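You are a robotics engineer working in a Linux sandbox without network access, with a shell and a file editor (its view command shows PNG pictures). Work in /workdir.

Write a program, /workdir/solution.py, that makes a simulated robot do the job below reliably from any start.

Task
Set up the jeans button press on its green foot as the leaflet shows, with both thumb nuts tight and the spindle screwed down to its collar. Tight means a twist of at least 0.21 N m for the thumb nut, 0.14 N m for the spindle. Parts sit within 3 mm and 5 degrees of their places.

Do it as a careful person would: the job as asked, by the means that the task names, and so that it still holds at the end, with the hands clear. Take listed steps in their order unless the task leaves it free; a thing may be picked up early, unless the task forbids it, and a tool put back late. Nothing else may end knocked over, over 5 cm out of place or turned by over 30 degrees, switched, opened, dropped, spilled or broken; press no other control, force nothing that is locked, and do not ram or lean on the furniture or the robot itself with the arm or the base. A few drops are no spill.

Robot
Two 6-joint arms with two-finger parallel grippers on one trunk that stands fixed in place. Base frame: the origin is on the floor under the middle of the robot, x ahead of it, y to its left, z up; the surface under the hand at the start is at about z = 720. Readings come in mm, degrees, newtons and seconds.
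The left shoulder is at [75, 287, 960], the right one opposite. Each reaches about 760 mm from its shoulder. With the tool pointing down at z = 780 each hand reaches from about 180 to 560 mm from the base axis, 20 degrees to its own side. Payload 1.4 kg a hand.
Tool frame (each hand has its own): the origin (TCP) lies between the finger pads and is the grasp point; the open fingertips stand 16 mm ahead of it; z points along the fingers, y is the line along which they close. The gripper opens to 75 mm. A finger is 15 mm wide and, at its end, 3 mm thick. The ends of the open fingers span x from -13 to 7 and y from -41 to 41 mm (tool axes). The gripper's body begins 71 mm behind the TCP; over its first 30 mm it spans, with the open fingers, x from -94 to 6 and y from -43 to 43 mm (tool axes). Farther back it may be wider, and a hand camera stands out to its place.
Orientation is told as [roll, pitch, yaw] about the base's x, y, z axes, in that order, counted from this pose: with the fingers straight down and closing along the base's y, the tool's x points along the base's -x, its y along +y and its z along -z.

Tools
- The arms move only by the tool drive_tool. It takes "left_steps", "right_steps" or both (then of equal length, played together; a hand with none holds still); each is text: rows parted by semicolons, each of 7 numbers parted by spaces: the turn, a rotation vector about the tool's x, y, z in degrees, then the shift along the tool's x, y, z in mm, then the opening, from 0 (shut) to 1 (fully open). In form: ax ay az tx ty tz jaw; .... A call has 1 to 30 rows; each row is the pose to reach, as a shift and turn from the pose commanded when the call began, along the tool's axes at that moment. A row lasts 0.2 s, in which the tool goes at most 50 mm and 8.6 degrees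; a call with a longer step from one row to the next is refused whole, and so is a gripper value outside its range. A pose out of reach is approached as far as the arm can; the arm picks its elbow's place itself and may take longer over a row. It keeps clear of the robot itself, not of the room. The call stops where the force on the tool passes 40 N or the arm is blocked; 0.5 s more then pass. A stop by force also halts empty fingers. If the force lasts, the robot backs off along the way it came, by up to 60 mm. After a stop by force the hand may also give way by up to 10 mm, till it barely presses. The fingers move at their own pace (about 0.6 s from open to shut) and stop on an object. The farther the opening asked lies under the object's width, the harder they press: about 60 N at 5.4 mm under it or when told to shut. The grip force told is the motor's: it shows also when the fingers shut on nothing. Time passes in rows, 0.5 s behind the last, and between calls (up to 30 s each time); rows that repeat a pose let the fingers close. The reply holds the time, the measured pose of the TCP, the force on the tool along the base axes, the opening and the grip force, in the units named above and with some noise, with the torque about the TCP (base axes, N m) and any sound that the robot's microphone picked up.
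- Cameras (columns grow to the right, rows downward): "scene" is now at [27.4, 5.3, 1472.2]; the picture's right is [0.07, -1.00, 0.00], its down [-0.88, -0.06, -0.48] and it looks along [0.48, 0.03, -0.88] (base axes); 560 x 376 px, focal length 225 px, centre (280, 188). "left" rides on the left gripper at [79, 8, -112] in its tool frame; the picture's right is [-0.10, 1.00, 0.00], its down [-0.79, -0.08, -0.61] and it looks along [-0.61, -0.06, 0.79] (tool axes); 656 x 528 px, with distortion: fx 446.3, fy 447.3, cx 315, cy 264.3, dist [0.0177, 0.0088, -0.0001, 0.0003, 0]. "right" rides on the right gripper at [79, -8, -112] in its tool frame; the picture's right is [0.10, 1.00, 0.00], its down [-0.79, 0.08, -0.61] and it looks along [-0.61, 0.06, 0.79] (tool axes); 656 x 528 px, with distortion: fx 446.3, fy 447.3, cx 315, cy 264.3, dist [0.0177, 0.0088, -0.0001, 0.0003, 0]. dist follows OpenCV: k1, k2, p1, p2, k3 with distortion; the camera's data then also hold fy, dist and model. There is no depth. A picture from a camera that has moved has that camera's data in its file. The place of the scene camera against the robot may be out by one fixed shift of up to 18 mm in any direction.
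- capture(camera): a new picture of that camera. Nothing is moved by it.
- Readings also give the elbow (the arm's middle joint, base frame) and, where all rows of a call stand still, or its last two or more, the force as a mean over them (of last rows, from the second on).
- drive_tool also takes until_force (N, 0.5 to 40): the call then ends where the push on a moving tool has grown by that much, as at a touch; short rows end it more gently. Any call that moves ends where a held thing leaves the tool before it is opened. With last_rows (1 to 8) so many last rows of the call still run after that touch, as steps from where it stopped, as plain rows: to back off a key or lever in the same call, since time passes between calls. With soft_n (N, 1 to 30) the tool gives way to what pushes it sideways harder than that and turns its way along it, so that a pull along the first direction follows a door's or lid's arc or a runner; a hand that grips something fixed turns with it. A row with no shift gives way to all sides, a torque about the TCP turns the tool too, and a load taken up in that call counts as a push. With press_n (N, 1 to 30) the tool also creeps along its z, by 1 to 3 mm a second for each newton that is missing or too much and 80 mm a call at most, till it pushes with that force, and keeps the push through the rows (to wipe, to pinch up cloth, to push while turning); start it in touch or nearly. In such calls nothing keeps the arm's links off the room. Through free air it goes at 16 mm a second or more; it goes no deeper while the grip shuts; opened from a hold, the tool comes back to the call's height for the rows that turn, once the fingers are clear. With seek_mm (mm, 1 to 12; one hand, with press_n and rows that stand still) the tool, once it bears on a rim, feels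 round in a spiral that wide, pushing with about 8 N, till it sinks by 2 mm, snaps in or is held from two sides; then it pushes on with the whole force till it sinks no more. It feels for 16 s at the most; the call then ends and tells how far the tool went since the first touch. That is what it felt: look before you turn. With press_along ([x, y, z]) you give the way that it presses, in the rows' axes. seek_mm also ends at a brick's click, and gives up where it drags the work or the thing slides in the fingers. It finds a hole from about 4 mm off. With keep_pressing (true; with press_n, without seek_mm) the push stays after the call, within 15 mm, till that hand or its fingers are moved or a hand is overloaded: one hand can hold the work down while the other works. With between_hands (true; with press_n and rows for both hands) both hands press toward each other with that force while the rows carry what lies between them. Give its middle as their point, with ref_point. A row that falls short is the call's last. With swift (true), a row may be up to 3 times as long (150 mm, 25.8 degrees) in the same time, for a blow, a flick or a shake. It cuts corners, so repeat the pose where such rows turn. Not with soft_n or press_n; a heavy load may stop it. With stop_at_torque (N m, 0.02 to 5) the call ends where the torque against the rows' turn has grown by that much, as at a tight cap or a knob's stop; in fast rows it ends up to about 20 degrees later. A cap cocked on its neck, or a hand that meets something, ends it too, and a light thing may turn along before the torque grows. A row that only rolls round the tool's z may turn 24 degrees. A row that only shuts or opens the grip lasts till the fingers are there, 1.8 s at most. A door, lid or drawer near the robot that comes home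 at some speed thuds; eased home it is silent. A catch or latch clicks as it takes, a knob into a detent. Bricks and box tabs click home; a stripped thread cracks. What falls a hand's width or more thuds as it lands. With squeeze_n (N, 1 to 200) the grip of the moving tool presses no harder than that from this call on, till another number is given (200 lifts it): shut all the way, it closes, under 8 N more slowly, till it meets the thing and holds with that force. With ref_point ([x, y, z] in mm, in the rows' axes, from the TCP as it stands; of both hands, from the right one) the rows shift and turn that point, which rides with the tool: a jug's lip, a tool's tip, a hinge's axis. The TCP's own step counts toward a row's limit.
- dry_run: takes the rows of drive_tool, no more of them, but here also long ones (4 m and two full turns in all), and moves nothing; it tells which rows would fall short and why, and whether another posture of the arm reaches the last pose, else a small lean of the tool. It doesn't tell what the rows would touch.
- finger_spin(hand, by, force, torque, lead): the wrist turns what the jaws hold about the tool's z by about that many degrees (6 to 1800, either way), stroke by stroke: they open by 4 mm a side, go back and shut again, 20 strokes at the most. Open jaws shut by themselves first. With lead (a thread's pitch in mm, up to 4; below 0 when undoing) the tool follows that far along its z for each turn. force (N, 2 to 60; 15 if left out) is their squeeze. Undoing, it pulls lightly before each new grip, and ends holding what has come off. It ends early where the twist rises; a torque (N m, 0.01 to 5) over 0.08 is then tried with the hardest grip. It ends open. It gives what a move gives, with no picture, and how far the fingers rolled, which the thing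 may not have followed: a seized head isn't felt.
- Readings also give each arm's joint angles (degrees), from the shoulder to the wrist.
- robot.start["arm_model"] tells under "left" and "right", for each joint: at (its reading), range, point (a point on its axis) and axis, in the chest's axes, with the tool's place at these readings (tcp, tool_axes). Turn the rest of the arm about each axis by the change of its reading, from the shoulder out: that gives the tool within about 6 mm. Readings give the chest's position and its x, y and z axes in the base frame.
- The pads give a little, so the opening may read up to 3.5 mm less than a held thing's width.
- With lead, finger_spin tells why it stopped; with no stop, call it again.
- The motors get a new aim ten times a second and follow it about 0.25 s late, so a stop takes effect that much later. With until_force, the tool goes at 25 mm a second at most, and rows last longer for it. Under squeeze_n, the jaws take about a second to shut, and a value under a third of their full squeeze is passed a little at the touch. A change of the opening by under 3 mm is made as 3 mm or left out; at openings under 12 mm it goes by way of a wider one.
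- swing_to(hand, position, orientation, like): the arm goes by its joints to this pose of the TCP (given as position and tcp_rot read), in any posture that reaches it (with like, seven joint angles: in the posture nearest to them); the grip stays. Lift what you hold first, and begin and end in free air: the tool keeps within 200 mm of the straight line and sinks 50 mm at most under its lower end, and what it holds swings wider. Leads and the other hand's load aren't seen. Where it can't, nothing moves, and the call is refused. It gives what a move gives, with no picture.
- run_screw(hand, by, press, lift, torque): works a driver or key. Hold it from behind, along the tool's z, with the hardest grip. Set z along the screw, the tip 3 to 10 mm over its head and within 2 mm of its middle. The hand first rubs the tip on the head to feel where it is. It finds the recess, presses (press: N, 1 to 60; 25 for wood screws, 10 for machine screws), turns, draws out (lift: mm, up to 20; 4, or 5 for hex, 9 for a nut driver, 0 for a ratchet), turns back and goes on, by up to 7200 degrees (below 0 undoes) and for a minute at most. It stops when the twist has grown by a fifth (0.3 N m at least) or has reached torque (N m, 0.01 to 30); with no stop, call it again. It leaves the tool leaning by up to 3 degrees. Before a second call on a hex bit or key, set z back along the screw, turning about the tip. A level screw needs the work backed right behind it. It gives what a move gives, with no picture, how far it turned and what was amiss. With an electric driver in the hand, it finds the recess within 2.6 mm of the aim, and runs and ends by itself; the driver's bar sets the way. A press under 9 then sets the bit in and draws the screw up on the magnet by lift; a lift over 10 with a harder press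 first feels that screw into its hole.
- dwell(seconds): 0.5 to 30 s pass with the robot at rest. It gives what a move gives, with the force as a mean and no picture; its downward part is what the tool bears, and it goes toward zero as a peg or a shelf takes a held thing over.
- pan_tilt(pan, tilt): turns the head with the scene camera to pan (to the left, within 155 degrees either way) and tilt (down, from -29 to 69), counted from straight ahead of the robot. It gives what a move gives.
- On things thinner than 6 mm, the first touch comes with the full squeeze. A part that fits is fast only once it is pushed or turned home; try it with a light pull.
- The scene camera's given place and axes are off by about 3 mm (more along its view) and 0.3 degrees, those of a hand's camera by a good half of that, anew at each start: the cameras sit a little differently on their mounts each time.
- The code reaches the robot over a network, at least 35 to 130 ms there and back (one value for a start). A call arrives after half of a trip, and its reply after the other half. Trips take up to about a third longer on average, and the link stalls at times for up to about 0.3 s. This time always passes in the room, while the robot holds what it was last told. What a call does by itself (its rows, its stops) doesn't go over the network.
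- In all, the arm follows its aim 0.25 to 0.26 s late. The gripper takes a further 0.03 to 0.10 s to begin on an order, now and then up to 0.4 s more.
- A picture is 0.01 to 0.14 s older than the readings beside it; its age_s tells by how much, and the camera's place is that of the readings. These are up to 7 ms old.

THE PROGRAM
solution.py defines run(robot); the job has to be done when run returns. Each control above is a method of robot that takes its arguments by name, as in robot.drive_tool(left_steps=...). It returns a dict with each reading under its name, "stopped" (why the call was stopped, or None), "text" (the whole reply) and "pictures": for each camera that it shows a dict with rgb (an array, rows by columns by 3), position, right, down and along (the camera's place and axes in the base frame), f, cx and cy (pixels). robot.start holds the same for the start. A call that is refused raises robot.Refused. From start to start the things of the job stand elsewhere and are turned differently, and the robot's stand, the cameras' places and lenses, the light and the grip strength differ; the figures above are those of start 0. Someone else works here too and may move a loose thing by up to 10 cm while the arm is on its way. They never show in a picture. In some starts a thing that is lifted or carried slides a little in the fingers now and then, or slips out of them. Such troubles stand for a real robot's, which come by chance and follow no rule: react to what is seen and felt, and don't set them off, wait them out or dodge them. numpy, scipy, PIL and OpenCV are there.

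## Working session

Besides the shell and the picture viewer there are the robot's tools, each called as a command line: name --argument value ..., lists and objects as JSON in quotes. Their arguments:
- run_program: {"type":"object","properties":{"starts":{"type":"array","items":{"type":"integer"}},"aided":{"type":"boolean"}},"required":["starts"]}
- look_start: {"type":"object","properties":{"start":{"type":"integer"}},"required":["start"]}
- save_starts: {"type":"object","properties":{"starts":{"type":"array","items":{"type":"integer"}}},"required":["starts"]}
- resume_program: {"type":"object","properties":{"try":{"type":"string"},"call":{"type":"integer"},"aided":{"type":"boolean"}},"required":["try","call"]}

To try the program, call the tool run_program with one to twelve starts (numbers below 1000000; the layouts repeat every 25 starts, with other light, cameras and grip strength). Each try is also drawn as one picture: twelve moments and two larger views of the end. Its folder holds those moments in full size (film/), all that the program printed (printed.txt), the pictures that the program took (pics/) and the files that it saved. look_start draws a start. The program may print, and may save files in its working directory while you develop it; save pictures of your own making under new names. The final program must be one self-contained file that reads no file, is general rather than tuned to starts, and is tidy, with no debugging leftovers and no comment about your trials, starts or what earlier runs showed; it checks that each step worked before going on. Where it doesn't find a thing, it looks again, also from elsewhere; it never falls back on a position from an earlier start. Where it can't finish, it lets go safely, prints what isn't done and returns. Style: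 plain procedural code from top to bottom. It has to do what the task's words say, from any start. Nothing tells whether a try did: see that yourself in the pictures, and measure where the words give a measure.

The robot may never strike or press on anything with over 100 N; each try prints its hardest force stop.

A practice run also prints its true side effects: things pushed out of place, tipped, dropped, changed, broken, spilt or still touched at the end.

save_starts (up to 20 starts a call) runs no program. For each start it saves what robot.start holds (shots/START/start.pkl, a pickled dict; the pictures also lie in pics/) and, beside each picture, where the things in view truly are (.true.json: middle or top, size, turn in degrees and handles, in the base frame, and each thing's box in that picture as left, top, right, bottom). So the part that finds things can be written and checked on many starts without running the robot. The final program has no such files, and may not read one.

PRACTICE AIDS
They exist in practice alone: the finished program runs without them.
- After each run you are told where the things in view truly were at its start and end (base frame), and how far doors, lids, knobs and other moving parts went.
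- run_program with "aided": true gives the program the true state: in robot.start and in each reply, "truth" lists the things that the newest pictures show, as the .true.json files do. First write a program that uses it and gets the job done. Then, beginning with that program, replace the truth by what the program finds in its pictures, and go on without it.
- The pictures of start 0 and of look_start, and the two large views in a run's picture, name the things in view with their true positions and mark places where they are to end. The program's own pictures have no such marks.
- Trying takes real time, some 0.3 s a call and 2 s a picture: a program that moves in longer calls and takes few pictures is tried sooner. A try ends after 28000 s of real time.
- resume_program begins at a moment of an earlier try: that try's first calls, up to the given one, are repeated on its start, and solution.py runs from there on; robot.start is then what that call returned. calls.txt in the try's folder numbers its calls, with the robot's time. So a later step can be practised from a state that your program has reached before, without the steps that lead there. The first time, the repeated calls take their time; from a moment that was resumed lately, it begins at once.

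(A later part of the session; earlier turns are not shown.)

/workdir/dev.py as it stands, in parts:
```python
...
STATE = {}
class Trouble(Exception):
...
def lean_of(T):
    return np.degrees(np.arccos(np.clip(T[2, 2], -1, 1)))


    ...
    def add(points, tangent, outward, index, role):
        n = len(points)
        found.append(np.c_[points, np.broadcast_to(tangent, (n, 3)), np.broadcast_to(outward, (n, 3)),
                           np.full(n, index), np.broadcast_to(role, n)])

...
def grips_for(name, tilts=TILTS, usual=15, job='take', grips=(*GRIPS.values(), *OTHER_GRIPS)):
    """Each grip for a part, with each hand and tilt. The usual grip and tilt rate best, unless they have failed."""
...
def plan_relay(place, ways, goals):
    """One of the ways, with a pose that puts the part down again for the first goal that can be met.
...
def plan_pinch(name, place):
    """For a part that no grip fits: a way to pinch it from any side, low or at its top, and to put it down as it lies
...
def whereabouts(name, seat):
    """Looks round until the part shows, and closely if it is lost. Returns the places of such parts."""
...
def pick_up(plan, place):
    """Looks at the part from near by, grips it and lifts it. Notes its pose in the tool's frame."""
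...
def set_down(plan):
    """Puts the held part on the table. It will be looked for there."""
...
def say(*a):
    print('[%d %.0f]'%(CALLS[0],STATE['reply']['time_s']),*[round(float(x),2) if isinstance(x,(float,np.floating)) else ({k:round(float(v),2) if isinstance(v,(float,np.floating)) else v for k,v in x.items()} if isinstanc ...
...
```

run_program --starts '[100,105,110,114,119,121,106,101]' --aided true

```text
start 100: the program ran to its end; ended at 234 s after 152 calls; force stops 0; side effects: none; picture: runs/064_start100/film.png
truly, at the start (base frame, mm): cup die middle [437.0, -98.0, 756.0], turned -97.0 degrees; punch plate middle [431.0, 342.0, 743.0], turned -79.0 degrees; bridge middle [257.0, 10.0, 733.0], turned 108.0 degrees; spring sleeve middle [541.0, 149.0, 738.0], turned 28.0 degrees; spring sleeve middle [396.0, 216.0, 738.0], turned -64.0 degrees; thumb nut middle [375.0, -266.0, 728.0], turned -21.0 degrees; thumb nut middle [299.0, -253.0, 728.0], turned 111.0 degrees; spindle middle [426.0, -183.0, 765.0], turned -97.0 degrees; die block middle [431.0, -143.0, 738.0], turned -97.0 degrees; scrap tray middle [417.0, -425.0, 737.0], turned -90.0 degrees; plate rest middle [431.0, 342.0, 731.0], turned -79.0 degrees
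truly, at the end (base frame, mm): cup die middle [417.0, 50.0, 742.0], turned -124.0 degrees; punch plate middle [431.0, 342.0, 743.0], turned -79.0 degrees; bridge middle [257.0, 10.0, 733.0], turned 108.0 degrees; spring sleeve middle [541.0, 149.0, 738.0], turned 28.0 degrees; spring sleeve middle [396.0, 216.0, 738.0], turned -64.0 degrees; thumb nut middle [375.0, -266.0, 728.0], turned -21.0 degrees; thumb nut middle [299.0, -253.0, 728.0], turned 111.0 degrees; spindle middle [425.0, -183.0, 765.0], turned -97.0 degrees; plate rest middle [431.0, 342.0, 731.0], turned -79.0 degrees; scrap tray middle [417.0, -425.0, 737.0], turned -90.0 degrees; clamp nut middle [407.0, -650.0, 869.0], turned -90.0 degrees; grader lid middle [407.0, -650.0, 844.0], turned -90.0 degrees; die block middle [430.0, -143.0, 738.0], turned -97.0 degrees; red sieve middle [407.0, -650.0, 822.0], turned -90.0 degrees; cracked sieve middle [407.0, -650.0, 801.0], turned -90.0 degrees
The die: it stands short of its place.
The die: it stands short of its place.
The press is set up.

start 105: the program ran to its end; ended at 254 s after 166 calls; force stops 0; side effects: none; picture: runs/064_start105/film.png
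truly, at the start (base frame, mm): cup die middle [541.0, -212.0, 756.0], turned -140.0 degrees; punch plate middle [659.0, 85.0, 743.0], turned -136.0 degrees; bridge middle [624.0, -86.0, 733.0], turned 100.0 degrees; spring sleeve middle [281.0, -52.0, 738.0], turned -177.0 degrees; spring sleeve middle [521.0, 145.0, 738.0], turned 57.0 degrees; thumb nut middle [440.0, 38.0, 728.0], turned 11.0 degrees; thumb nut middle [346.0, 5.0, 728.0], turned 6.0 degrees; spindle middle [476.0, -266.0, 765.0], turned -140.0 degrees; die block middle [507.0, -240.0, 738.0], turned -140.0 degrees; scrap tray middle [136.0, -383.0, 737.0], turned -135.0 degrees
truly, at the end (base frame, mm): cup die middle [472.0, -47.0, 742.0], turned 155.0 degrees; punch plate middle [659.0, 85.0, 743.0], turned -136.0 degrees; bridge middle [624.0, -86.0, 733.0], turned 100.0 degrees; spring sleeve middle [281.0, -52.0, 738.0], turned -177.0 degrees; spring sleeve middle [521.0, 145.0, 738.0], turned 57.0 degrees; thumb nut middle [440.0, 38.0, 728.0], turned 11.0 degrees; thumb nut middle [346.0, 5.0, 728.0], turned 6.0 degrees; spindle middle [475.0, -266.0, 765.0], turned -140.0 degrees; scrap tray middle [136.0, -383.0, 737.0], turned -135.0 degrees; die block middle [506.0, -240.0, 738.0], turned -140.0 degrees
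The die: it stands short of its place.
The die: it stands short of its place.
The press is set up.

start 110: the program ran to its end; ended at 383 s after 227 calls; force stops 0; side effects: none; picture: runs/064_start110/film.png
truly, at the start (base frame, mm): cup die middle [477.0, -129.0, 756.0], turned -62.0 degrees; punch plate middle [663.0, 233.0, 743.0], turned -73.0 degrees; bridge middle [406.0, 205.0, 733.0], turned 104.0 degrees; spring sleeve middle [440.0, 6.0, 738.0], turned -71.0 degrees; thumb nut middle [613.0, -82.0, 728.0], turned -149.0 degrees; thumb nut middle [560.0, -292.0, 728.0], turned 20.0 degrees; spindle middle [517.0, -204.0, 765.0], turned -62.0 degrees; grader lid middle [507.0, -650.0, 844.0], turned -90.0 degrees; red sieve middle [507.0, -650.0, 822.0], turned -90.0 degrees; cracked sieve middle [507.0, -650.0, 801.0], turned -90.0 degrees; scrap tray middle [517.0, -425.0, 737.0], turned -90.0 degrees; blue sieve middle [507.0, -650.0, 780.0], turned -90.0 degrees; green sieve middle [507.0, -650.0, 759.0], turned -90.0 degrees; grader base middle [507.0, -650.0, 795.0], turned -90.0 degrees; die block middle [498.0, -169.0, 738.0], turned -62.0 degrees
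truly, at the end (base frame, mm): cup die middle [517.0, 50.0, 742.0], turned -26.0 degrees; punch plate middle [663.0, 233.0, 743.0], turned -73.0 degrees; bridge middle [406.0, 205.0, 733.0], turned 104.0 degrees; spring sleeve middle [440.0, 6.0, 738.0], turned -71.0 degrees; spring sleeve middle [522.0, 267.0, 738.0], turned -87.0 degrees; thumb nut middle [613.0, -82.0, 728.0], turned -149.0 degrees; thumb nut middle [560.0, -292.0, 728.0], turned 20.0 degrees; spindle middle [516.0, -202.0, 765.0], turned -62.0 degrees; clamp nut middle [507.0, -650.0, 869.0], turned -90.0 degrees; scrap tray middle [517.0, -425.0, 737.0], turned -90.0 degrees; die block middle [497.0, -167.0, 738.0], turned -62.0 degrees; grader lid middle [507.0, -650.0, 844.0], turned -90.0 degrees
The die: it stands short of its place.
The die: it stands short of its place.
The press is set up.

start 114: the program ran to its end; ended at 261 s after 171 calls; force stops 0; side effects: none; picture: runs/064_start114/film.png
truly, at the start (base frame, mm): cup die middle [440.0, -306.0, 756.0], turned -110.0 degrees; punch plate middle [617.0, 0.0, 743.0], turned -148.0 degrees; bridge middle [535.0, 81.0, 733.0], turned 62.0 degrees; spring sleeve middle [674.0, -120.0, 738.0], turned 168.0 degrees; spring sleeve middle [570.0, 223.0, 738.0], turned -18.0 degrees; thumb nut middle [349.0, -8.0, 728.0], turned 148.0 degrees; thumb nut middle [400.0, -80.0, 728.0], turned 176.0 degrees; spindle middle [411.0, -386.0, 765.0], turned -110.0 degrees; die block middle [425.0, -349.0, 738.0], turned -110.0 degrees; scrap tray middle [136.0, -454.0, 737.0], turned -135.0 degrees; plate rest middle [617.0, 0.0, 731.0], turned -148.0 degrees
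truly, at the end (base frame, mm): cup die middle [472.0, -119.0, 742.0], turned -170.0 degrees; punch plate middle [617.0, 0.0, 743.0], turned -148.0 degrees; bridge middle [535.0, 81.0, 733.0], turned 62.0 degrees; spring sleeve middle [674.0, -120.0, 738.0], turned 168.0 degrees; spring sleeve middle [570.0, 223.0, 738.0], turned -18.0 degrees; thumb nut middle [349.0, -8.0, 728.0], turned 148.0 degrees; thumb nut middle [400.0, -80.0, 728.0], turned 176.0 degrees; spindle middle [411.0, -386.0, 765.0], turned -110.0 degrees; die block middle [425.0, -348.0, 738.0], turned -110.0 degrees; scrap tray middle [136.0, -454.0, 737.0], turned -135.0 degrees
The die: it stands short of its place.
The die: it stands short of its place.
The press is set up.

start 119: the program ran to its end; ended at 266 s after 168 calls; force stops 0; side effects: none; picture: runs/064_start119/film.png
truly, at the start (base frame, mm): cup die middle [399.0, -35.0, 756.0], turned -79.0 degrees; punch plate middle [631.0, 272.0, 743.0], turned -89.0 degrees; bridge middle [428.0, 392.0, 733.0], turned -134.0 degrees; spring sleeve middle [369.0, 210.0, 738.0], turned -168.0 degrees; spring sleeve middle [319.0, 349.0, 738.0], turned -88.0 degrees; thumb nut middle [564.0, 67.0, 728.0], turned -119.0 degrees; thumb nut middle [530.0, -120.0, 728.0], turned 167.0 degrees; spindle middle [415.0, -119.0, 765.0], turned -79.0 degrees; die block middle [408.0, -80.0, 738.0], turned -79.0 degrees; plate rest middle [631.0, 272.0, 731.0], turned -89.0 degrees
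truly, at the end (base frame, mm): cup die middle [468.0, 100.0, 742.0], turned -54.0 degrees; punch plate middle [631.0, 272.0, 743.0], turned -89.0 degrees; bridge middle [428.0, 392.0, 733.0], turned -134.0 degrees; spring sleeve middle [369.0, 210.0, 738.0], turned -168.0 degrees; spring sleeve middle [319.0, 349.0, 738.0], turned -88.0 degrees; thumb nut middle [564.0, 67.0, 728.0], turned -119.0 degrees; thumb nut middle [530.0, -120.0, 728.0], turned 167.0 degrees; spindle middle [415.0, -119.0, 765.0], turned -79.0 degrees; clamp nut middle [457.0, -600.0, 869.0], turned -90.0 degrees; scrap tray middle [467.0, -375.0, 737.0], turned -90.0 degrees; grader lid middle [457.0, -600.0, 844.0], turned -90.0 degrees; red sieve middle [457.0, -600.0, 822.0], turned -90.0 degrees; cracked sieve middle [457.0, -600.0, 801.0], turned -90.0 degrees; blue sieve middle [457.0, -600.0, 780.0], turned -90.0 degrees; die block middle [407.0, -79.0, 738.0], turned -79.0 degrees
The die: it stands short of its place.
The die: it stands short of its place.
The press is set up.

start 121: the program ran to its end; ended at 304 s after 192 calls; force stops 0; side effects: none; picture: runs/064_start121/film.png
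truly, at the start (base frame, mm): cup die middle [501.0, -78.0, 756.0], turned -76.0 degrees; punch plate middle [413.0, 347.0, 743.0], turned -58.0 degrees; bridge middle [547.0, 197.0, 733.0], turned 162.0 degrees; spring sleeve middle [516.0, 57.0, 738.0], turned -145.0 degrees; spring sleeve middle [429.0, -73.0, 738.0], turned 118.0 degrees; thumb nut middle [322.0, -116.0, 728.0], turned 0.0 degrees; thumb nut middle [606.0, 3.0, 728.0], turned 35.0 degrees; spindle middle [522.0, -160.0, 765.0], turned -76.0 degrees; clamp nut middle [407.0, -600.0, 869.0], turned -90.0 degrees; grader lid middle [407.0, -600.0, 844.0], turned -90.0 degrees; red sieve middle [407.0, -600.0, 822.0], turned -90.0 degrees; cracked sieve middle [407.0, -600.0, 801.0], turned -90.0 degrees; blue sieve middle [407.0, -600.0, 780.0], turned -90.0 degrees; scrap tray middle [417.0, -375.0, 737.0], turned -90.0 degrees; green sieve middle [407.0, -600.0, 759.0], turned -90.0 degrees; grader base middle [407.0, -600.0, 795.0], turned -90.0 degrees
truly, at the end (base frame, mm): cup die middle [417.0, 100.0, 742.0], turned -25.0 degrees; punch plate middle [413.0, 347.0, 743.0], turned -58.0 degrees; bridge middle [547.0, 197.0, 733.0], turned 162.0 degrees; spring sleeve middle [516.0, 57.0, 738.0], turned -145.0 degrees; spring sleeve middle [429.0, -73.0, 738.0], turned 118.0 degrees; thumb nut middle [322.0, -116.0, 728.0], turned 0.0 degrees; thumb nut middle [606.0, 3.0, 728.0], turned 35.0 degrees; spindle middle [521.0, -161.0, 765.0], turned -75.0 degrees; clamp nut middle [407.0, -600.0, 869.0], turned -90.0 degrees; grader lid middle [407.0, -600.0, 844.0], turned -90.0 degrees; scrap tray middle [417.0, -375.0, 737.0], turned -90.0 degrees; plate rest middle [413.0, 347.0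, 731.0], turned -58.0 degrees; red sieve middle [407.0, -600.0, 822.0], turned -90.0 degrees; cracked sieve middle [407.0, -600.0, 801.0], turned -90.0 degrees; blue sieve middle [407.0, -600.0, 780.0], turned -90.0 degrees; green sieve middle [407.0, -600.0, 759.0], turned -90.0 degrees
The die: it stands short of its place.
The die: it stands short of its place.
The press is set up.

start 106: the program ran to its end; ended at 289 s after 181 calls; force stops 0; side effects: none; picture: runs/064_start106/film.png
truly, at the start (base frame, mm): cup die middle [519.0, -196.0, 756.0], turned -78.0 degrees; punch plate middle [690.0, 260.0, 743.0], turned -89.0 degrees; bridge middle [463.0, 402.0, 733.0], turned -80.0 degrees; spring sleeve middle [423.0, 282.0, 738.0], turned -63.0 degrees; spring sleeve middle [410.0, 22.0, 738.0], turned 10.0 degrees; thumb nut middle [412.0, 149.0, 728.0], turned -139.0 degrees; thumb nut middle [649.0, 21.0, 728.0], turned -150.0 degrees; spindle middle [536.0, -279.0, 765.0], turned -78.0 degrees; die block middle [528.0, -240.0, 738.0], turned -78.0 degrees
truly, at the end (base frame, mm): cup die middle [517.0, 50.0, 742.0], turned -46.0 degrees; punch plate middle [690.0, 260.0, 743.0], turned -89.0 degrees; bridge middle [463.0, 402.0, 733.0], turned -80.0 degrees; spring sleeve middle [423.0, 282.0, 738.0], turned -63.0 degrees; spring sleeve middle [410.0, 22.0, 738.0], turned 10.0 degrees; thumb nut middle [412.0, 149.0, 728.0], turned -139.0 degrees; thumb nut middle [649.0, 21.0, 728.0], turned -150.0 degrees; spindle middle [535.0, -276.0, 765.0], turned -78.0 degrees; clamp nut middle [507.0, -650.0, 869.0], turned -90.0 degrees; scrap tray middle [517.0, -425.0, 737.0], turned -90.0 degrees; die block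 middle [526.0, -237.0, 738.0], turned -78.0 degrees; grader lid middle [507.0, -650.0, 844.0], turned -90.0 degrees
The die: it stands short of its place.
The die: it stands short of its place.
The press is set up.

start 101: the program ran to its end; ended at 271 s after 171 calls; force stops 0; side effects: none; picture: runs/064_start101/film.png
truly, at the start (base frame, mm): cup die middle [566.0, -102.0, 756.0], turned -106.0 degrees; punch plate middle [549.0, 328.0, 743.0], turned -84.0 degrees; bridge middle [343.0, 193.0, 733.0], turned 101.0 degrees; spring sleeve middle [374.0, 60.0, 738.0], turned -5.0 degrees; thumb nut middle [379.0, -48.0, 728.0], turned -180.0 degrees; thumb nut middle [561.0, 152.0, 728.0], turned 73.0 degrees; spindle middle [542.0, -184.0, 765.0], turned -106.0 degrees; clamp nut middle [457.0, -600.0, 869.0], turned -90.0 degrees; grader lid middle [457.0, -600.0, 844.0], turned -90.0 degrees; red sieve middle [457.0, -600.0, 822.0], turned -90.0 degrees; cracked sieve middle [457.0, -600.0, 801.0], turned -90.0 degrees; scrap tray middle [467.0, -375.0, 737.0], turned -90.0 degrees; blue sieve middle [457.0, -600.0, 780.0], turned -90.0 degrees; green sieve middle [457.0, -600.0, 759.0], turned -90.0 degrees; grader base middle [457.0, -600.0, 795.0], turned -90.0 degrees; plate rest middle [549.0, 328.0, 731.0], turned -84.0 degrees
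truly, at the end (base frame, mm): cup die middle [467.0, 100.0, 742.0], turned 7.0 degrees; punch plate middle [549.0, 328.0, 743.0], turned -84.0 degrees; bridge middle [343.0, 193.0, 733.0], turned 101.0 degrees; spring sleeve middle [652.0, 336.0, 738.0], turned 149.0 degrees; spring sleeve middle [374.0, 60.0, 738.0], turned -5.0 degrees; thumb nut middle [379.0, -48.0, 728.0], turned -180.0 degrees; thumb nut middle [561.0, 152.0, 728.0], turned 73.0 degrees; spindle middle [542.0, -183.0, 765.0], turned -106.0 degrees; clamp nut middle [457.0, -600.0, 869.0], turned -90.0 degrees; grader lid middle [457.0, -600.0, 844.0], turned -90.0 degrees; scrap tray middle [467.0, -375.0, 737.0], turned -90.0 degrees; red sieve middle [457.0, -600.0, 822.0], turned -90.0 degrees; cracked sieve middle [457.0, -600.0, 801.0], turned -90.0 degrees; plate rest middle [549.0, 328.0, 731.0], turned -84.0 degrees; blue sieve middle [457.0, -600.0, 780.0], turned -90.0 degrees
The die: it stands short of its place.
The die: it stands short of its place.
The press is set up.
```

```bash
cd /workdir; for d in runs/064_start*; do echo -n "${d: -3} "; grep -h "die in?" $d/debug.txt | awk '{printf "%s/%s z%s t%s | ", $5,$6,$11,$13}'; echo; done; grep -v "foot \|  down\|in hand\|press \|slide\|lined" runs/064_start110/debug.txt | cut -c1-150 | sed -n 8,45p
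```

```text
100 0.34/0.69 z750.0], t22)] | 0.2/0.82 z749.0], t31)] | 0.82/0.49 z742.0], t0)] | 
101 0.31/0.7 z750.0], t22)] | 0.34/0.73 z750.0], t28)] | 0.86/0.5 z742.0], t0)] | 
105 0.44/0.75 z750.0], t21)] | 0.24/0.82 z750.0], t30)] | 0.88/0.55 z742.0], t0)] | 
106 0.16/0.83 z749.0], t26)] | 0.33/0.66 z749.0], t24)] | 0.87/0.5 z742.0], t0)] | 
110 0.23/0.83 z750.0], t31)] | 0.29/0.85 z750.0], t29)] | 0.88/0.48 z742.0], t0)] | 
114 0.47/0.76 z750.0], t29)] | 0.16/0.55 z750.0], t34)] | 0.85/0.51 z742.0], t0)] | 
119 0.32/0.79 z750.0], t22)] | 0.34/0.82 z749.0], t20)] | 0.89/0.47 z742.0], t0)] | 
121 0.26/0.66 z749.0], t21)] | 0.28/0.72 z749.0], t26)] | 0.83/0.48 z742.0], t0)] | 
[57 91]   gripped 26.9 54.5 [ 0.3  0.1 -0.3 -0.1  0.1  0. ]
[73 111] COCK 3 -91
[87 134]   die in? 0.23 0.83 19 TRUE [([521.0, 50.0, 750.0], -24.0, 31)]
[87 134] TROUBLE die it stands short of its place [([521.0, 50.0, 750.0], -24.0, 31), ([497.0, -167.0, 738.0], -62.0, 0)]
[87 134] plan {'name': 'die', 'hand': 'left', 'tilt': 90, 'ease': 0.0, 'yaw': 1.47} [28, 3, 0, 0.0, 0.0, 5.0]  [381.1 -34.2 742.3] [  0.1  -0.5 -10. ]
[95 155]   gripped 26.7 55.1 [-2.1 -1.1  0.3  0.  -0.5 -0. ]
[103 170]   set down, lowest 721.64 lean 93.81
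[108 178] survey bridge 0.96 [401. 219.] nut 0.94 [610. -69.] nut 0.94 [ 557. -281.] block 0.92 [ 495. -155.] rest 0.90 [659. 246.] sleeve 0.89 [521. 
[112 184]   any die [378.5 -25.  735.8] [(np.float64(1.48), 89, 0), (np.float64(1.46), 92, 9), (np.float64(1.36), 0, 11), (np.float64(1.32), 62, 11)]
[115 192]   any die [378.5 -19.9 734.1] [(np.float64(1.6), 89, 7), (np.float64(1.59), 89, 0), (np.float64(1.59), 89, 0), (np.float64(1.59), 89, 0)]
[115 192]   best 3.11 [379.  -20.4 734.1] lean 88.73 low 720.16 TRUE [([378.0, -25.0, 734.0], -167.0, 90), ([497.0, -167.0, 738.0], -62.0, 0)]
[115 192] plan {'name': 'die', 'hand': 'right', 'tilt': -50, 'ease': 0.0, 'yaw': 105.65} [28, 3, 0, 0.0, 0.0, 5.0]  [375.1 -24.2 752.1] [ 4.3 -5.  -7.
[118 201]   near 0.88 [(0.84, 105), (0.83, 104)] [377.  -12.5 733.9] [ 0.2  0.1 -1.2 -0.6 -1.6  0. ]
[121 205]   near 0.96 [(0.75, 81), (0.75, 81)] [376.9 -13.4 735.2] [-0.3  1.4  0.9  2.5 -0.2  0. ]
[126 213]   gripped 26.7 55.3 [-0.1 -1.7 -0.1 -0.1 -0.   0.1]
[135 228]   set down, lowest 723.11 lean 8.05
[141 240] survey bridge 0.96 [402. 219.] nut 0.94 [610. -69.] nut 0.94 [ 557. -281.] block 0.92 [ 495. -155.] rest 0.90 [659. 246.] sleeve 0.89 [521. 
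[146 247]   any die [380.7 -30.3 743.9] [(np.float64(1.65), 0, 1), (np.float64(1.52), 62, 1), (np.float64(1.52), 62, 1), (np.float64(1.52), 62, 1)]
[149 255]   any die [380.6 -29.6 740.9] [(np.float64(1.59), 4, -1), (np.float64(1.51), 62, 1), (np.float64(1.49), 62, 1), (np.float64(1.49), 62, 1)]
[149 255]   best 3.27 [380.6 -29.6 740.9] lean 0.25 low 721.03 TRUE [([382.0, -40.0, 733.0], -76.0, 0), ([497.0, -167.0, 738.0], -62.0, 0)]
[149 255] plan {'name': 'die', 'hand': 'left', 'tilt': 20, 'ease': 0.76, 'seat_yaw': 361.47, 'yaw': 310.0} [28, 3, 0, 0.0, 0.0, 5.0] 
[155 270]   near 0.92 [(0.82, 89), (0.85, 93)] [382.6 -32.3 735.7] [ 2.  -2.7  2.7 -0.  -0.   0. ]
[158 274]   near 0.94 [(0.83, 96), (0.83, 96)] [380.1 -33.5 736.2] [-2.5 -1.2  0.5 -0.1 -0.   0. ]
[161 278]   gripped 26.9 55.1 [-0.1 -1.2 -0.   0.2  0.1 -0. ]
[170 289] COCK 1 89
[186 315]   die in? 0.29 0.85 7 TRUE [([513.0, 50.0, 750.0], -28.0, 29)]
[186 315] TROUBLE die it stands short of its place [([513.0, 50.0, 750.0], -28.0, 29), ([497.0, -167.0, 738.0], -62.0, 0)]
[186 315] plan {'name': 'die', 'hand': 'left', 'tilt': 30, 'ease': 0.63, 'seat_yaw': 361.47, 'yaw': 1.47} [28, 3, 0, 0.0, 0.0, 5.0] 
[194 335]   gripped 26.7 54.9 [-1.  -1.3  0.2 -0.2 -0.5 -0.4]
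[208 354]   sunk to 5 rise 5.59 xy [ 1.  -0.4] lag [ 0.2  0.5  0.1 -0.6 -0.4  0.2] T -0.06 F 1.2 gap 26.7 54.4
[210 356]   sunk to -1 rise -0.41 xy [ 1.4 -0. ] lag [ 0.1  0.5  0.4 -0.9 -0.4  0.3] T 0.0 F 0.6 gap 26.7 54.8
[213 360]   pushed rise 1.22 xy [-0.6  0.2] lag [-0.   2.1  0.9  1.8  0.2 -0.3] T -0.01 F 4.5 gap 26.7 54.8
[225 378]   die in? 0.88 0.48 0 TRUE [([517.0, 50.0, 742.0], -26.0, 0)]
[225 378] FITTED die 2
```

```bash
cd /workdir; cat > x22.py <<'E'

_take, _choose = take, choose
SPOILED, FORCE = set(), [False]
def choose(name, seat, places):
    if FORCE[0]:
        FORCE[0] = False
        plan = plan_pinch(name, places[0])
        say('FORCED', name, round(lean_of(places[0])), plan is not None)
        if plan: return plan, places[0]
    return _choose(name, seat, places)
def take(name, seat):
    k = len(STATE['fitted'])
    if k in (0, 1, 4, 5, 7) and k not in SPOILED:
        SPOILED.add(k)
        goal = {'die': 90, 'sleeve': 90, 'nut': 90, 'spindle': 107}.get(name)
        if goal:
            place = whereabouts(name, seat)[0]
            plan = plan_relay(place, grips_for(name, range(-175, 181, 5), lean_of(place) + 20), [(goal, [])])
            if plan:
                pick_up(plan, place); set_down(plan)
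        FORCE[0] = True
    return _take(name, seat)
def screw_down(name, seat, rise):
    pass
E
python3 build.py x22.py
```

```text
2322 lines
```

run_program --starts '[100,102,109,115]' --aided true

```text
start 100: the program ran to its end; ended at 1316 s after 830 calls; force stops 0; side effects: none; picture: runs/065_start100/film.png
truly, at the start (base frame, mm): cup die middle [437.0, -98.0, 756.0], turned -97.0 degrees; punch plate middle [431.0, 342.0, 743.0], turned -79.0 degrees; bridge middle [257.0, 10.0, 733.0], turned 108.0 degrees; spring sleeve middle [541.0, 149.0, 738.0], turned 28.0 degrees; spring sleeve middle [396.0, 216.0, 738.0], turned -64.0 degrees; thumb nut middle [375.0, -266.0, 728.0], turned -21.0 degrees; thumb nut middle [299.0, -253.0, 728.0], turned 111.0 degrees; spindle middle [426.0, -183.0, 765.0], turned -97.0 degrees; die block middle [431.0, -143.0, 738.0], turned -97.0 degrees; scrap tray middle [417.0, -425.0, 737.0], turned -90.0 degrees; plate rest middle [431.0, 342.0, 731.0], turned -79.0 degrees
truly, at the end (base frame, mm): cup die middle [417.0, 50.0, 742.0], turned 92.0 degrees; punch plate middle [417.0, 50.0, 779.0], turned 90.0 degrees; bridge middle [418.0, 50.0, 825.0], turned 90.0 degrees; spring sleeve middle [417.0, -2.0, 760.0], turned 139.0 degrees; spring sleeve middle [417.0, 102.0, 760.0], turned -84.0 degrees; thumb nut middle [417.0, -2.0, 845.0], turned -75.0 degrees; thumb nut middle [417.0, 102.0, 845.0], turned 85.0 degrees; spindle middle [418.0, 50.0, 845.0], turned -50.0 degrees; plate rest middle [431.0, 342.0, 731.0], turned -79.0 degrees; scrap tray middle [417.0, -425.0, 737.0], turned -90.0 degrees; clamp nut middle [407.0, -650.0, 869.0], turned -90.0 degrees; grader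 lid middle [407.0, -650.0, 844.0], turned -90.0 degrees; red sieve middle [407.0, -650.0, 822.0], turned -90.0 degrees; die block middle [430.0, -142.0, 738.0], turned -98.0 degrees; cracked sieve middle [407.0, -650.0, 801.0], turned -90.0 degrees
The die: it is not where it was seen.
The spindle: the left hand was stopped: stopped in row 9 (left hand): the arm was blocked (forearm on something outside); the commanded pose is now the measured one.
The press is set up.

start 102: the program ran to its end; ended at 1312 s after 840 calls; force stops 0; side effects: none; picture: runs/065_start102/film.png
truly, at the start (base frame, mm): cup die middle [496.0, -81.0, 756.0], turned -109.0 degrees; punch plate middle [455.0, 237.0, 743.0], turned -74.0 degrees; bridge middle [558.0, 76.0, 733.0], turned -12.0 degrees; spring sleeve middle [263.0, 108.0, 738.0], turned 20.0 degrees; spring sleeve middle [462.0, 346.0, 738.0], turned -69.0 degrees; thumb nut middle [353.0, -103.0, 728.0], turned 59.0 degrees; thumb nut middle [340.0, -181.0, 728.0], turned 149.0 degrees; spindle middle [468.0, -161.0, 765.0], turned -109.0 degrees; die block middle [481.0, -123.0, 738.0], turned -109.0 degrees; plate rest middle [455.0, 237.0, 731.0], turned -74.0 degrees
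truly, at the end (base frame, mm): punch plate middle [417.0, 50.0, 779.0], turned -90.0 degrees; bridge middle [418.0, 50.0, 825.0], turned -90.0 degrees; spring sleeve middle [417.0, -2.0, 760.0], turned 175.0 degrees; thumb nut middle [417.0, 102.0, 845.0], turned -5.0 degrees; thumb nut middle [417.0, -2.0, 845.0], turned -32.0 degrees; spindle middle [418.0, 50.0, 845.0], turned 9.0 degrees; scrap tray middle [417.0, -425.0, 737.0], turned -90.0 degrees; clamp nut middle [407.0, -650.0, 869.0], turned -90.0 degrees; plate rest middle [455.0, 237.0, 731.0], turned -74.0 degrees; grader lid middle [407.0, -650.0, 844.0], turned -90.0 degrees; red sieve middle [407.0, -650.0, 822.0], turned -90.0 degrees; cracked sieve middle [407.0, -650.0, 801.0], turned -90.0 degrees
The nut: the left hand was stopped: a pose was out of reach.
The press is set up.

start 109: the program ran to its end; ended at 2043 s after 1258 calls; force stops 0; side effects: none; picture: runs/065_start109/film.png
truly, at the start (base frame, mm): cup die middle [452.0, -185.0, 756.0], turned -64.0 degrees; punch plate middle [545.0, 285.0, 743.0], turned -78.0 degrees; bridge middle [427.0, 284.0, 733.0], turned 101.0 degrees; spring sleeve middle [387.0, 176.0, 738.0], turned 168.0 degrees; spring sleeve middle [430.0, 88.0, 738.0], turned -33.0 degrees; thumb nut middle [660.0, 60.0, 728.0], turned 2.0 degrees; thumb nut middle [402.0, -104.0, 728.0], turned -100.0 degrees; spindle middle [489.0, -261.0, 765.0], turned -64.0 degrees; die block middle [472.0, -225.0, 738.0], turned -64.0 degrees; plate rest middle [545.0, 285.0, 731.0], turned -78.0 degrees
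truly, at the end (base frame, mm): cup die middle [518.0, 50.0, 742.0], turned -79.0 degrees; punch plate middle [517.0, 50.0, 779.0], turned -90.0 degrees; bridge middle [517.0, 50.0, 825.0], turned 90.0 degrees; spring sleeve middle [517.0, -2.0, 760.0], turned -37.0 degrees; thumb nut middle [517.0, -2.0, 845.0], turned -80.0 degrees; thumb nut middle [517.0, 102.0, 845.0], turned -140.0 degrees; spindle middle [517.0, 50.0, 845.0], turned -1.0 degrees; die block middle [471.0, -224.0, 738.0], turned -64.0 degrees; scrap tray middle [517.0, -425.0, 737.0], turned -90.0 degrees; plate rest middle [545.0, 285.0, 731.0], turned -78.0 degrees; grader lid middle [507.0, -650.0, 844.0], turned -90.0 degrees
The die: it is not where it was seen.
The nut: the right hand was stopped: stopped in row 4 (right hand): the held thing left the tool; the commanded pose is now the measured one.
The nut: it is nowhere to be seen.
The nut: it is nowhere to be seen.
The nut: it is nowhere to be seen.
The nut: it is nowhere to be seen.
The press is set up.

start 115: the program ran to its end; ended at 2013 s after 1267 calls; force stops 0; side effects: none; picture: runs/065_start115/film.png
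truly, at the start (base frame, mm): cup die middle [597.0, -32.0, 756.0], turned -101.0 degrees; punch plate middle [418.0, 296.0, 743.0], turned -110.0 degrees; bridge middle [578.0, 210.0, 733.0], turned 81.0 degrees; spring sleeve middle [497.0, 1.0, 738.0], turned 22.0 degrees; spring sleeve middle [342.0, -68.0, 738.0], turned 179.0 degrees; thumb nut middle [401.0, -203.0, 728.0], turned -148.0 degrees; thumb nut middle [260.0, 77.0, 728.0], turned 89.0 degrees; spindle middle [580.0, -115.0, 765.0], turned -101.0 degrees; plate rest middle [418.0, 296.0, 731.0], turned -110.0 degrees; die block middle [588.0, -76.0, 738.0], turned -101.0 degrees; scrap tray middle [417.0, -425.0, 737.0], turned -90.0 degrees
truly, at the end (base frame, mm): cup die middle [417.0, 50.0, 742.0], turned -17.0 degrees; punch plate middle [417.0, 50.0, 779.0], turned 90.0 degrees; bridge middle [417.0, 49.0, 825.0], turned -90.0 degrees; spring sleeve middle [417.0, 102.0, 760.0], turned 114.0 degrees; thumb nut middle [417.0, -2.0, 845.0], turned -36.0 degrees; thumb nut middle [417.0, 102.0, 845.0], turned 53.0 degrees; spindle middle [417.0, 49.0, 845.0], turned -120.0 degrees; plate rest middle [417.0, 296.0, 731.0], turned -110.0 degrees; scrap tray middle [417.0, -425.0, 737.0], turned -90.0 degrees; clamp nut middle [407.0, -650.0, 869.0], turned -90.0 degrees; grader lid middle [407.0, -650.0, 844.0], turned -90.0 degrees; red sieve middle [407.0, -650.0, 822.0], turned -90.0 degrees; cracked sieve middle [407.0, -650.0, 801.0], turned -90.0 degrees
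The sleeve: it is not where it was seen.
The sleeve: it is not where it was seen.
The sleeve: the left hand was stopped: a pose was out of reach.
The bridge: the left hand was stopped: stopped in row 8 (left hand): the held thing left the tool; the commanded pose is now the measured one.
The nut: the left hand was stopped: stopped in row 4 (left hand): the held thing left the tool; the commanded pose is now the measured one.
The nut: its thread does not take.
The nut: its thread does not take.
The nut: its thread does not take.
The nut: its thread does not take.
The press is set up.
```

```bash
cd /workdir; F='foot \|  down\|in hand\|press \|slide\|lined\|sunk\|ways\|survey'; echo 100; grep -v "$F" runs/065_start100/debug.txt | grep -B9 -A4 "forearm" | cut -c1-210 | head -24; echo; echo 115; grep -v "$F" runs/065_start115/debug.txt | grep -A200 "TROUBLE nut the left" | grep -v "turned\|pulled\|near" | cut -c1-200 | head -50
```

```text
100
[713 1127]   gripped 27.2 27.4 [-0.6 -0.3 -0.9 -0.2 -0.1 -0.3]
[736 1164] turned rise 5.81 xy [0.7 0.5] lag [ 0.2  1.7 -0.3  1.8  0.2 -0.8] T 0.06 F 1.7 gap 27.2 27.7
[737 1166] pulled rise 8.5 xy [1.4 0.6] lag [ 0.1 -1.9 -2.1  1.5 -1.  -0.7] T 0.04 F -9.6 gap 27.2 28.0
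[742 1170] FITTED nut 0
[749 1182]   near 0.84 [(0.84, 301), (0.84, 302)] [ 422.6 -138.6  721.4] [-0.   3.   1.4  0.  -0.2  2.6]
[749 1182]   near 0.92 [(0.77, 109), (0.77, 109)] [ 418.6 -178.6  770. ] [ 0.3  0.4 -0.5 -0.   0.   0.3]
[752 1188]   near 0.97 [(0.72, 78), (0.7, 76)] [ 420.5 -138.4  719.9] [ 0.  -2.1 -1.5  0.1 -0.1  0.7]
[752 1188]   near 0.98 [(0.68, 74), (0.68, 74)] [ 416.6 -178.1  769.1] [ 0.1  0.1 -0.   0.1 -0.1  0.3]
[755 1193]   gripped 42.8 60.6 [ 0.7  1.2 -0.4 -0.1 -0.  -0.2]
[762 1206] TROUBLE spindle the left hand was stopped: stopped in row 9 (left hand): the arm was blocked (forearm on something outside); the commanded pose is now the measured one [([297.0, 294.0, 821.0], -163.0
[769 1220]   set down, lowest 721.36 lean 72.63
[779 1234]   any spindle [ 288.3 -147.2  749.4] [(np.float64(1.41), 77, -2), (np.float64(1.19), 177, -1), (np.float64(1.15), 110, -1), (np.float64(1.14), 107, 0)]
[782 1242]   any spindle [ 284.9 -138.1  742.9] [(np.float64(1.46), 76, -3), (np.float64(1.43), 76, 6), (np.float64(1.2), 76, 24), (np.float64(1.09), 177, -1)]
[782 1242]   best 2.87 [ 286.  -138.6  742.7] lean 76.37 low 717.33 TRUE [([268.0, -158.0, 735.0], -56.0, 76)]

115
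[584 909] TROUBLE nut the left hand was stopped: stopped in row 4 (left hand): the held thing left the tool; the commanded pose is now the measured one [([400.0, -203.0, 743.0], -148.0, 0), ([260.0, 7
[595 923]   any nut [ 394.7 -202.2  720. ] [(np.float64(0.5), 60, 0), (np.float64(0.5), 60, 0), (np.float64(0.5), 60, 0), (np.float64(0.46), 92, -1)]
[598 927]   any nut [ 310.5 -212.4  735. ] [(np.float64(1.51), 8, -3), (np.float64(1.39), 66, -4), (np.float64(1.38), 176, 0), (np.float64(1.38), 65, -2)]
[601 934]   any nut [ 311.6 -215.7  728.5] [(np.float64(1.47), 3, -3), (np.float64(1.46), 177, 0), (np.float64(1.43), 79, -1), (np.float64(1.42), 79, -1)]
[601 934]   best 3.02 [ 311.6 -215.7  728.5] lean 7.54 low 716.75 TRUE []
[601 934] plan {'name': 'nut', 'hand': 'right', 'tilt': 10, 'ease': 0.96, 'seat_yaw': 140.17, 'yaw': 20.16} [28, 5.5, 0, 0.0, 0.0, 5.0] 
[611 953]   gripped 27.3 25.3 [0.9 0.3 1.9 0.4 0.2 0. ]
[689 1073] TROUBLE nut its thread does not take [([417.0, -1.0, 847.0], -91.0, 180), ([260.0, 77.0, 728.0], 89.0, 0)]
[764 1187] TROUBLE nut its thread does not take [([417.0, -1.0, 846.0], -92.0, 179), ([260.0, 77.0, 728.0], 89.0, 0)]
[769 1198]   set down, lowest 713.25 lean 0.67
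[776 1208]   seen nut 0.03 4 [ 0.2  0.3 -0.4 -0.2  0.1  0. ] TRUE []
[782 1216]   any nut [315.8 -63.6 723.9] [(np.float64(1.47), 5, -3), (np.float64(1.45), 80, -1), (np.float64(1.44), 80, -1), (np.float64(1.44), 176, -1)]
[785 1224]   any nut [314.7 -65.8 728.7] [(np.float64(1.48), 6, -3), (np.float64(1.46), 69, -4), (np.float64(1.42), 81, -1), (np.float64(1.41), 79, -1)]
[785 1224]   best 2.93 [317.6 -67.5 728.7] lean 6.31 low 717.12 TRUE []
[785 1224] plan {'name': 'nut', 'hand': 'left', 'tilt': 15, 'ease': 0.96, 'seat_yaw': 49.67, 'yaw': 300.96} [28, 5.5, 0, 0.0, 0.0, 5.0] 
[799 1250]   gripped 26.7 31.7 [-0.9  0.1  0.7  0.2 -0.3  0.3]
[885 1375] TROUBLE nut its thread does not take [([423.0, -11.0, 861.0], -118.0, 178), ([260.0, 77.0, 728.0], 89.0, 0), ([407.0, -650.0, 869.0], -90.0, 0)]
[964 1489] TROUBLE nut its thread does not take [([424.0, -11.0, 860.0], -118.0, 177), ([260.0, 77.0, 728.0], 89.0, 0), ([407.0, -650.0, 869.0], -90.0, 0)]
[969 1497]   set down, lowest 717.39 lean 0.64
[977 1510]   seen nut 0.03 3 [ 0.1  0.2 -0.4 -0.1  0.1  0. ] TRUE []
[983 1519]   any nut [315.7 -54.9 728.1] [(np.float64(1.48), 71, -5), (np.float64(1.46), 69, -3), (np.float64(1.45), 178, 0), (np.float64(1.44), 4, -3)]
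[986 1526]   any nut [316.9 -57.6 729.1] [(np.float64(1.45), 69, -3), (np.float64(1.45), 6, -3), (np.float64(1.43), 69, -3), (np.float64(1.41), 68, -3)]
[986 1526]   best 2.89 [319.4 -56.7 724.7] lean 176.73 low 718.89 TRUE []
[986 1526] plan {'name': 'nut', 'hand': 'left', 'tilt': -135, 'ease': 0.0, 'yaw': -49.87} [28, 5.5, 0, 0.0, 0.0, 5.0]  [312.8 -65.7 741.7] [ 4.6  3.2 -8.3]
[999 1558]   gripped 26.5 30.5 [-0.9 -0.5 -0.2  0.1  0.1 -0.3]
[1007 1570]   set down, lowest 719.24 lean 102.62
[1017 1588]   any nut [320.2 -59.9 733.6] [(np.float64(1.42), 87, -1), (np.float64(1.4), 87, -1), (np.float64(1.38), 14, -2), (np.float64(1.35), 87, 0)]
[1020 1595]   any nut [321.8 -63.  732.4] [(np.float64(1.08), 89, 23), (np.float64(1.0), 86, 13), (np.float64(0.99), 84, 2), (np.float64(0.98), 86, 0)]
[1020 1595]   best 2.83 [321.8 -63.  732.4] lean 86.65 low 718.61 TRUE [([322.0, -66.0, 734.0], 124.0, 90), ([260.0, 77.0, 728.0], 89.0, 0)]
[1020 1595] plan {'name': 'nut', 'hand': 'right', 'tilt': 100, 'ease': 0.01, 'yaw': 35.75} [28, 5.5, 0, 0.0, 0.0, 5.0]  [319.4 -57.4 744.6] [-0.3  1.4 -9.9]
[1029 1612]   gripped 27.2 26.1 [ 2.1 -1.3  1.6  0.4 -0.   0. ]
[1037 1625]   set down, lowest 716.29 lean 93.47
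[1047 1642]   any nut [313.5 -62.6 730.1] [(np.float64(1.43), 88, 0), (np.float64(1.43), 88, 0), (np.float64(1.31), 85, 11), (np.float64(1.3), 85, 10)]
[1050 1649]   any nut [314.  -66.1 734.1] [(np.float64(1.47), 87, -2), (np.float64(1.47), 88, -2), (np.float64(1.45), 87, -2), (np.float64(1.3), 86, 11)]
[1050 1649]   best 2.91 [314.1 -66.1 734. ] lean 87.54 low 720.28 TRUE [([318.0, -69.0, 734.0], -168.0, 90), ([260.0, 77.0, 728.0], 89.0, 0)]
[1050 1649] plan {'name': 'nut', 'hand': 'right', 'tilt': 60, 'ease': 0.01, 'yaw': 103.44} [28, 5.5, 0, 0.0, 0.0, 5.0]  [313.4 -66.1 740.7] [ 5.8  5.4 -6.1]
[1061 1669]   gripped 27.0 25.6 [-1.1 -1.3  0.3  0.6 -0.1  0.3]
[1069 1682]   set down, lowest 717.48 lean 7.76
[1079 1697]   any nut [318.6 -59.1 729.3] [(np.float64(1.56), 2, 0), (np.float64(1.45), 3, 11), (np.float64(1.39), 78, 0), (np.float64(1.38), 79, 0)]
[1082 1704]   any nut [318.4 -61.3 730.5] [(np.float64(1.49), 3, -1), (np.float64(1.43), 79, 0), (np.float64(1.4), 78, 0), (np.float64(1.38), 77, 0)]
[1082 1704]   best 3.14 [318.4 -61.3 730.5] lean 1.86 low 719.64 TRUE [([322.0, -62.0, 728.0], 45.0, 0), ([260.0, 77.0, 728.0], 89.0, 0)]
[1082 1704] plan {'name': 'nut', 'hand': 'right', 'tilt': 20, 'ease': 0.95, 'seat_yaw': 130.17, 'yaw': 40.02} [28, 5.5, 0, 0.0, 0.0, 5.0] 
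[1091 1723]   gripped 27.0 31.1 [ 1.7 -1.4  1.2  0.5  0.2  0.3]
[1110 1748] FITTED nut 5
[1117 1760]   any nut [482.8  -2.7 735. ] [(np.float64(1.01), 176, 109), (np.float64(0.96), 89, 110), (np.float64(0.95), 99, 107), (np.float64(0.92), 87, 111)]
[1123 1772]   any nut [474.3  56.6 735. ] [(np.float64(0.97), 61, 110), (np.float64(0.94), 102, 107), (np.float64(0.93), 2, 110), (np.float64(0.93), 101, 107)]
[1126 1779]   any nut [255.7  76.7 735. ] [(np.float64(1.58), 5, 1), (np.float64(1.56), 6, 10), (np.float64(1.38), 56, 0), (np.float64(1.36), 77, 2)]
[1129 1787]   any nut [255.6  77.8 732.5] [(np.float64(1.55), 4, 2), (np.float64(1.52), 5, 10), (np.float64(1.33), 78, 3), (np.float64(1.31), 78, 3)]
[1129 1787]   best 3.13 [255.6  77.8 732.5] lean 5.39 low 721.02 TRUE [([417.0, -2.0, 845.0], -36.0, 0), ([260.0, 77.0, 728.0], 89.0, 0), ([407.0, -650.0, 869.0], -90.0, 0)]
[1129 1787] plan {'name': 'nut', 'hand': 'left', 'tilt': 15, 'ease': 0.95, 'seat_yaw': 70.96, 'yaw': 289.87} [28, 5.5, 0, 0.0, 0.0, 5.0] 
```

```bash
cd /workdir; grep -A400 "TROUBLE nut the right" runs/065_start109/debug.txt | grep "any\|best\|TROUBLE\|plan" | sed 's/np.float64//g' | cut -c1-150 | awk 'NR<14 || /best|TROUBLE|plan/' | head -40
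```

```text
[654 1016] TROUBLE nut the right hand was stopped: stopped in row 4 (right hand): the held thing left the tool; the commanded pose is now the measured
[669 1035]   any nut [380.9 -88.6 720. ] [((1.54), 93, -1), ((1.5), 89, 0), ((1.49), 87, 0), ((1.47), 87, 1)]
[672 1042]   any nut [379.   -4.9 733.3] [((1.42), 88, 2), ((1.41), 88, 1), ((1.41), 88, 1), ((1.41), 89, 9)]
[672 1042]   best 2.93 [378.4  -5.9 734.1] lean 88.68 low 720.46 TRUE [([389.0, 4.0, 734.0], -42.0, 90), ([451.0, -123.0, 728.0], -107.0, 0)]
[672 1042] plan {'name': 'nut', 'hand': 'left', 'tilt': 60, 'ease': 0.01, 'yaw': -136.69} [28, 5.5, 0, 0.0, 0.0, 5.0]  [373.4   6.2 741. ] [ 5.7 -5.3 
[701 1093]   any nut [380.1  -2.4 730.2] [((1.58), 3, 1), ((1.53), 4, 10), ((1.48), 78, 0), ((1.48), 78, 1)]
[704 1100]   any nut [379.9  -2.8 731.7] [((1.63), 0, 0), ((1.45), 2, 10), ((1.42), 77, 1), ((1.41), 77, 1)]
[704 1100]   best 3.28 [382.6  -5.  730.7] lean 0.42 low 720.04 TRUE [([391.0, 4.0, 728.0], 2.0, 0), ([451.0, -123.0, 728.0], -107.0, 0)]
[704 1100] plan {'name': 'nut', 'hand': 'right', 'tilt': 35, 'ease': 0.74, 'seat_yaw': 102.83, 'yaw': 40.03} [28, 5.5, 0, 0.0, 0.0, 5.0] 
[749 1170]   any nut [590.2  -9.8 735. ] [((0.52), 178, -1), ((0.5), 178, 11), ((0.49), 61, 0), ((0.49), 89, 0)]
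[755 1183]   any nut [580.1  50.1 735. ] [((0.5), 60, 110), ((0.46), 90, 109), ((0.45), 91, 110), ((0.45), 175, 107)]
[771 1208]   any nut [ 586.  -120.4  735. ] [((0.2), 59, 25), ((0.2), 60, 25), ((0.19), 60, 25), ((0.19), 60, 25)]
[779 1221]   any nut [568.5 131.8 735. ] [((0.51), 62, 24), ((0.48), 60, 12), ((0.47), 61, 24), ((0.46), 61, 0)]
[811 1278] TROUBLE nut it is nowhere to be seen [([517.0, -2.0, 845.0], -80.0, 0), ([451.0, -123.0, 728.0], -107.0, 0)]
[882 1402] TROUBLE nut it is nowhere to be seen [([517.0, -2.0, 845.0], -80.0, 0), ([451.0, -123.0, 728.0], -107.0, 0)]
[953 1526] TROUBLE nut it is nowhere to be seen [([517.0, -2.0, 845.0], -80.0, 0), ([451.0, -123.0, 728.0], -107.0, 0)]
[1024 1651] TROUBLE nut it is nowhere to be seen [([517.0, -2.0, 845.0], -80.0, 0), ([451.0, -123.0, 728.0], -107.0, 0)]
[1097 1786]   best 2.85 [ 437.8 -131.7  730.9] lean 2.58 low 719.96 TRUE [([517.0, -2.0, 845.0], -80.0, 0), ([451.0, -123.0, 728.0], -107.0, 0)]
[1097 1786] plan {'name': 'nut', 'hand': 'left', 'tilt': 30, 'ease': 0.79, 'seat_yaw': 45.41, 'yaw': 290.03} [28, 5.5, 0, 0.0, 0.0, 5.0] 
[1178 1917]   best 3.12 [387.3  25.9 742.6] lean 76.43 low 717.28 TRUE [([422.0, 50.0, 735.0], -77.0, 76)]
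[1178 1917] plan {'name': 'spindle', 'hand': 'left', 'tilt': 15, 'ease': 0.01, 'yaw': -54.94} [(16.257102879910178), (41.725107038650776), 0, 0.0, 0.0
[1209 1970]   best 2.94 [383.2  12.8 742.6] lean 76.16 low 717.19 TRUE [([413.0, 41.0, 735.0], -64.0, 76)]
[1209 1970] plan {'name': 'spindle', 'hand': 'left', 'tilt': 40, 'ease': 0.49, 'seat_yaw': 328.66, 'yaw': -133.46} [46, 22, 60, 0.0, 0.0, 5.0] 
```

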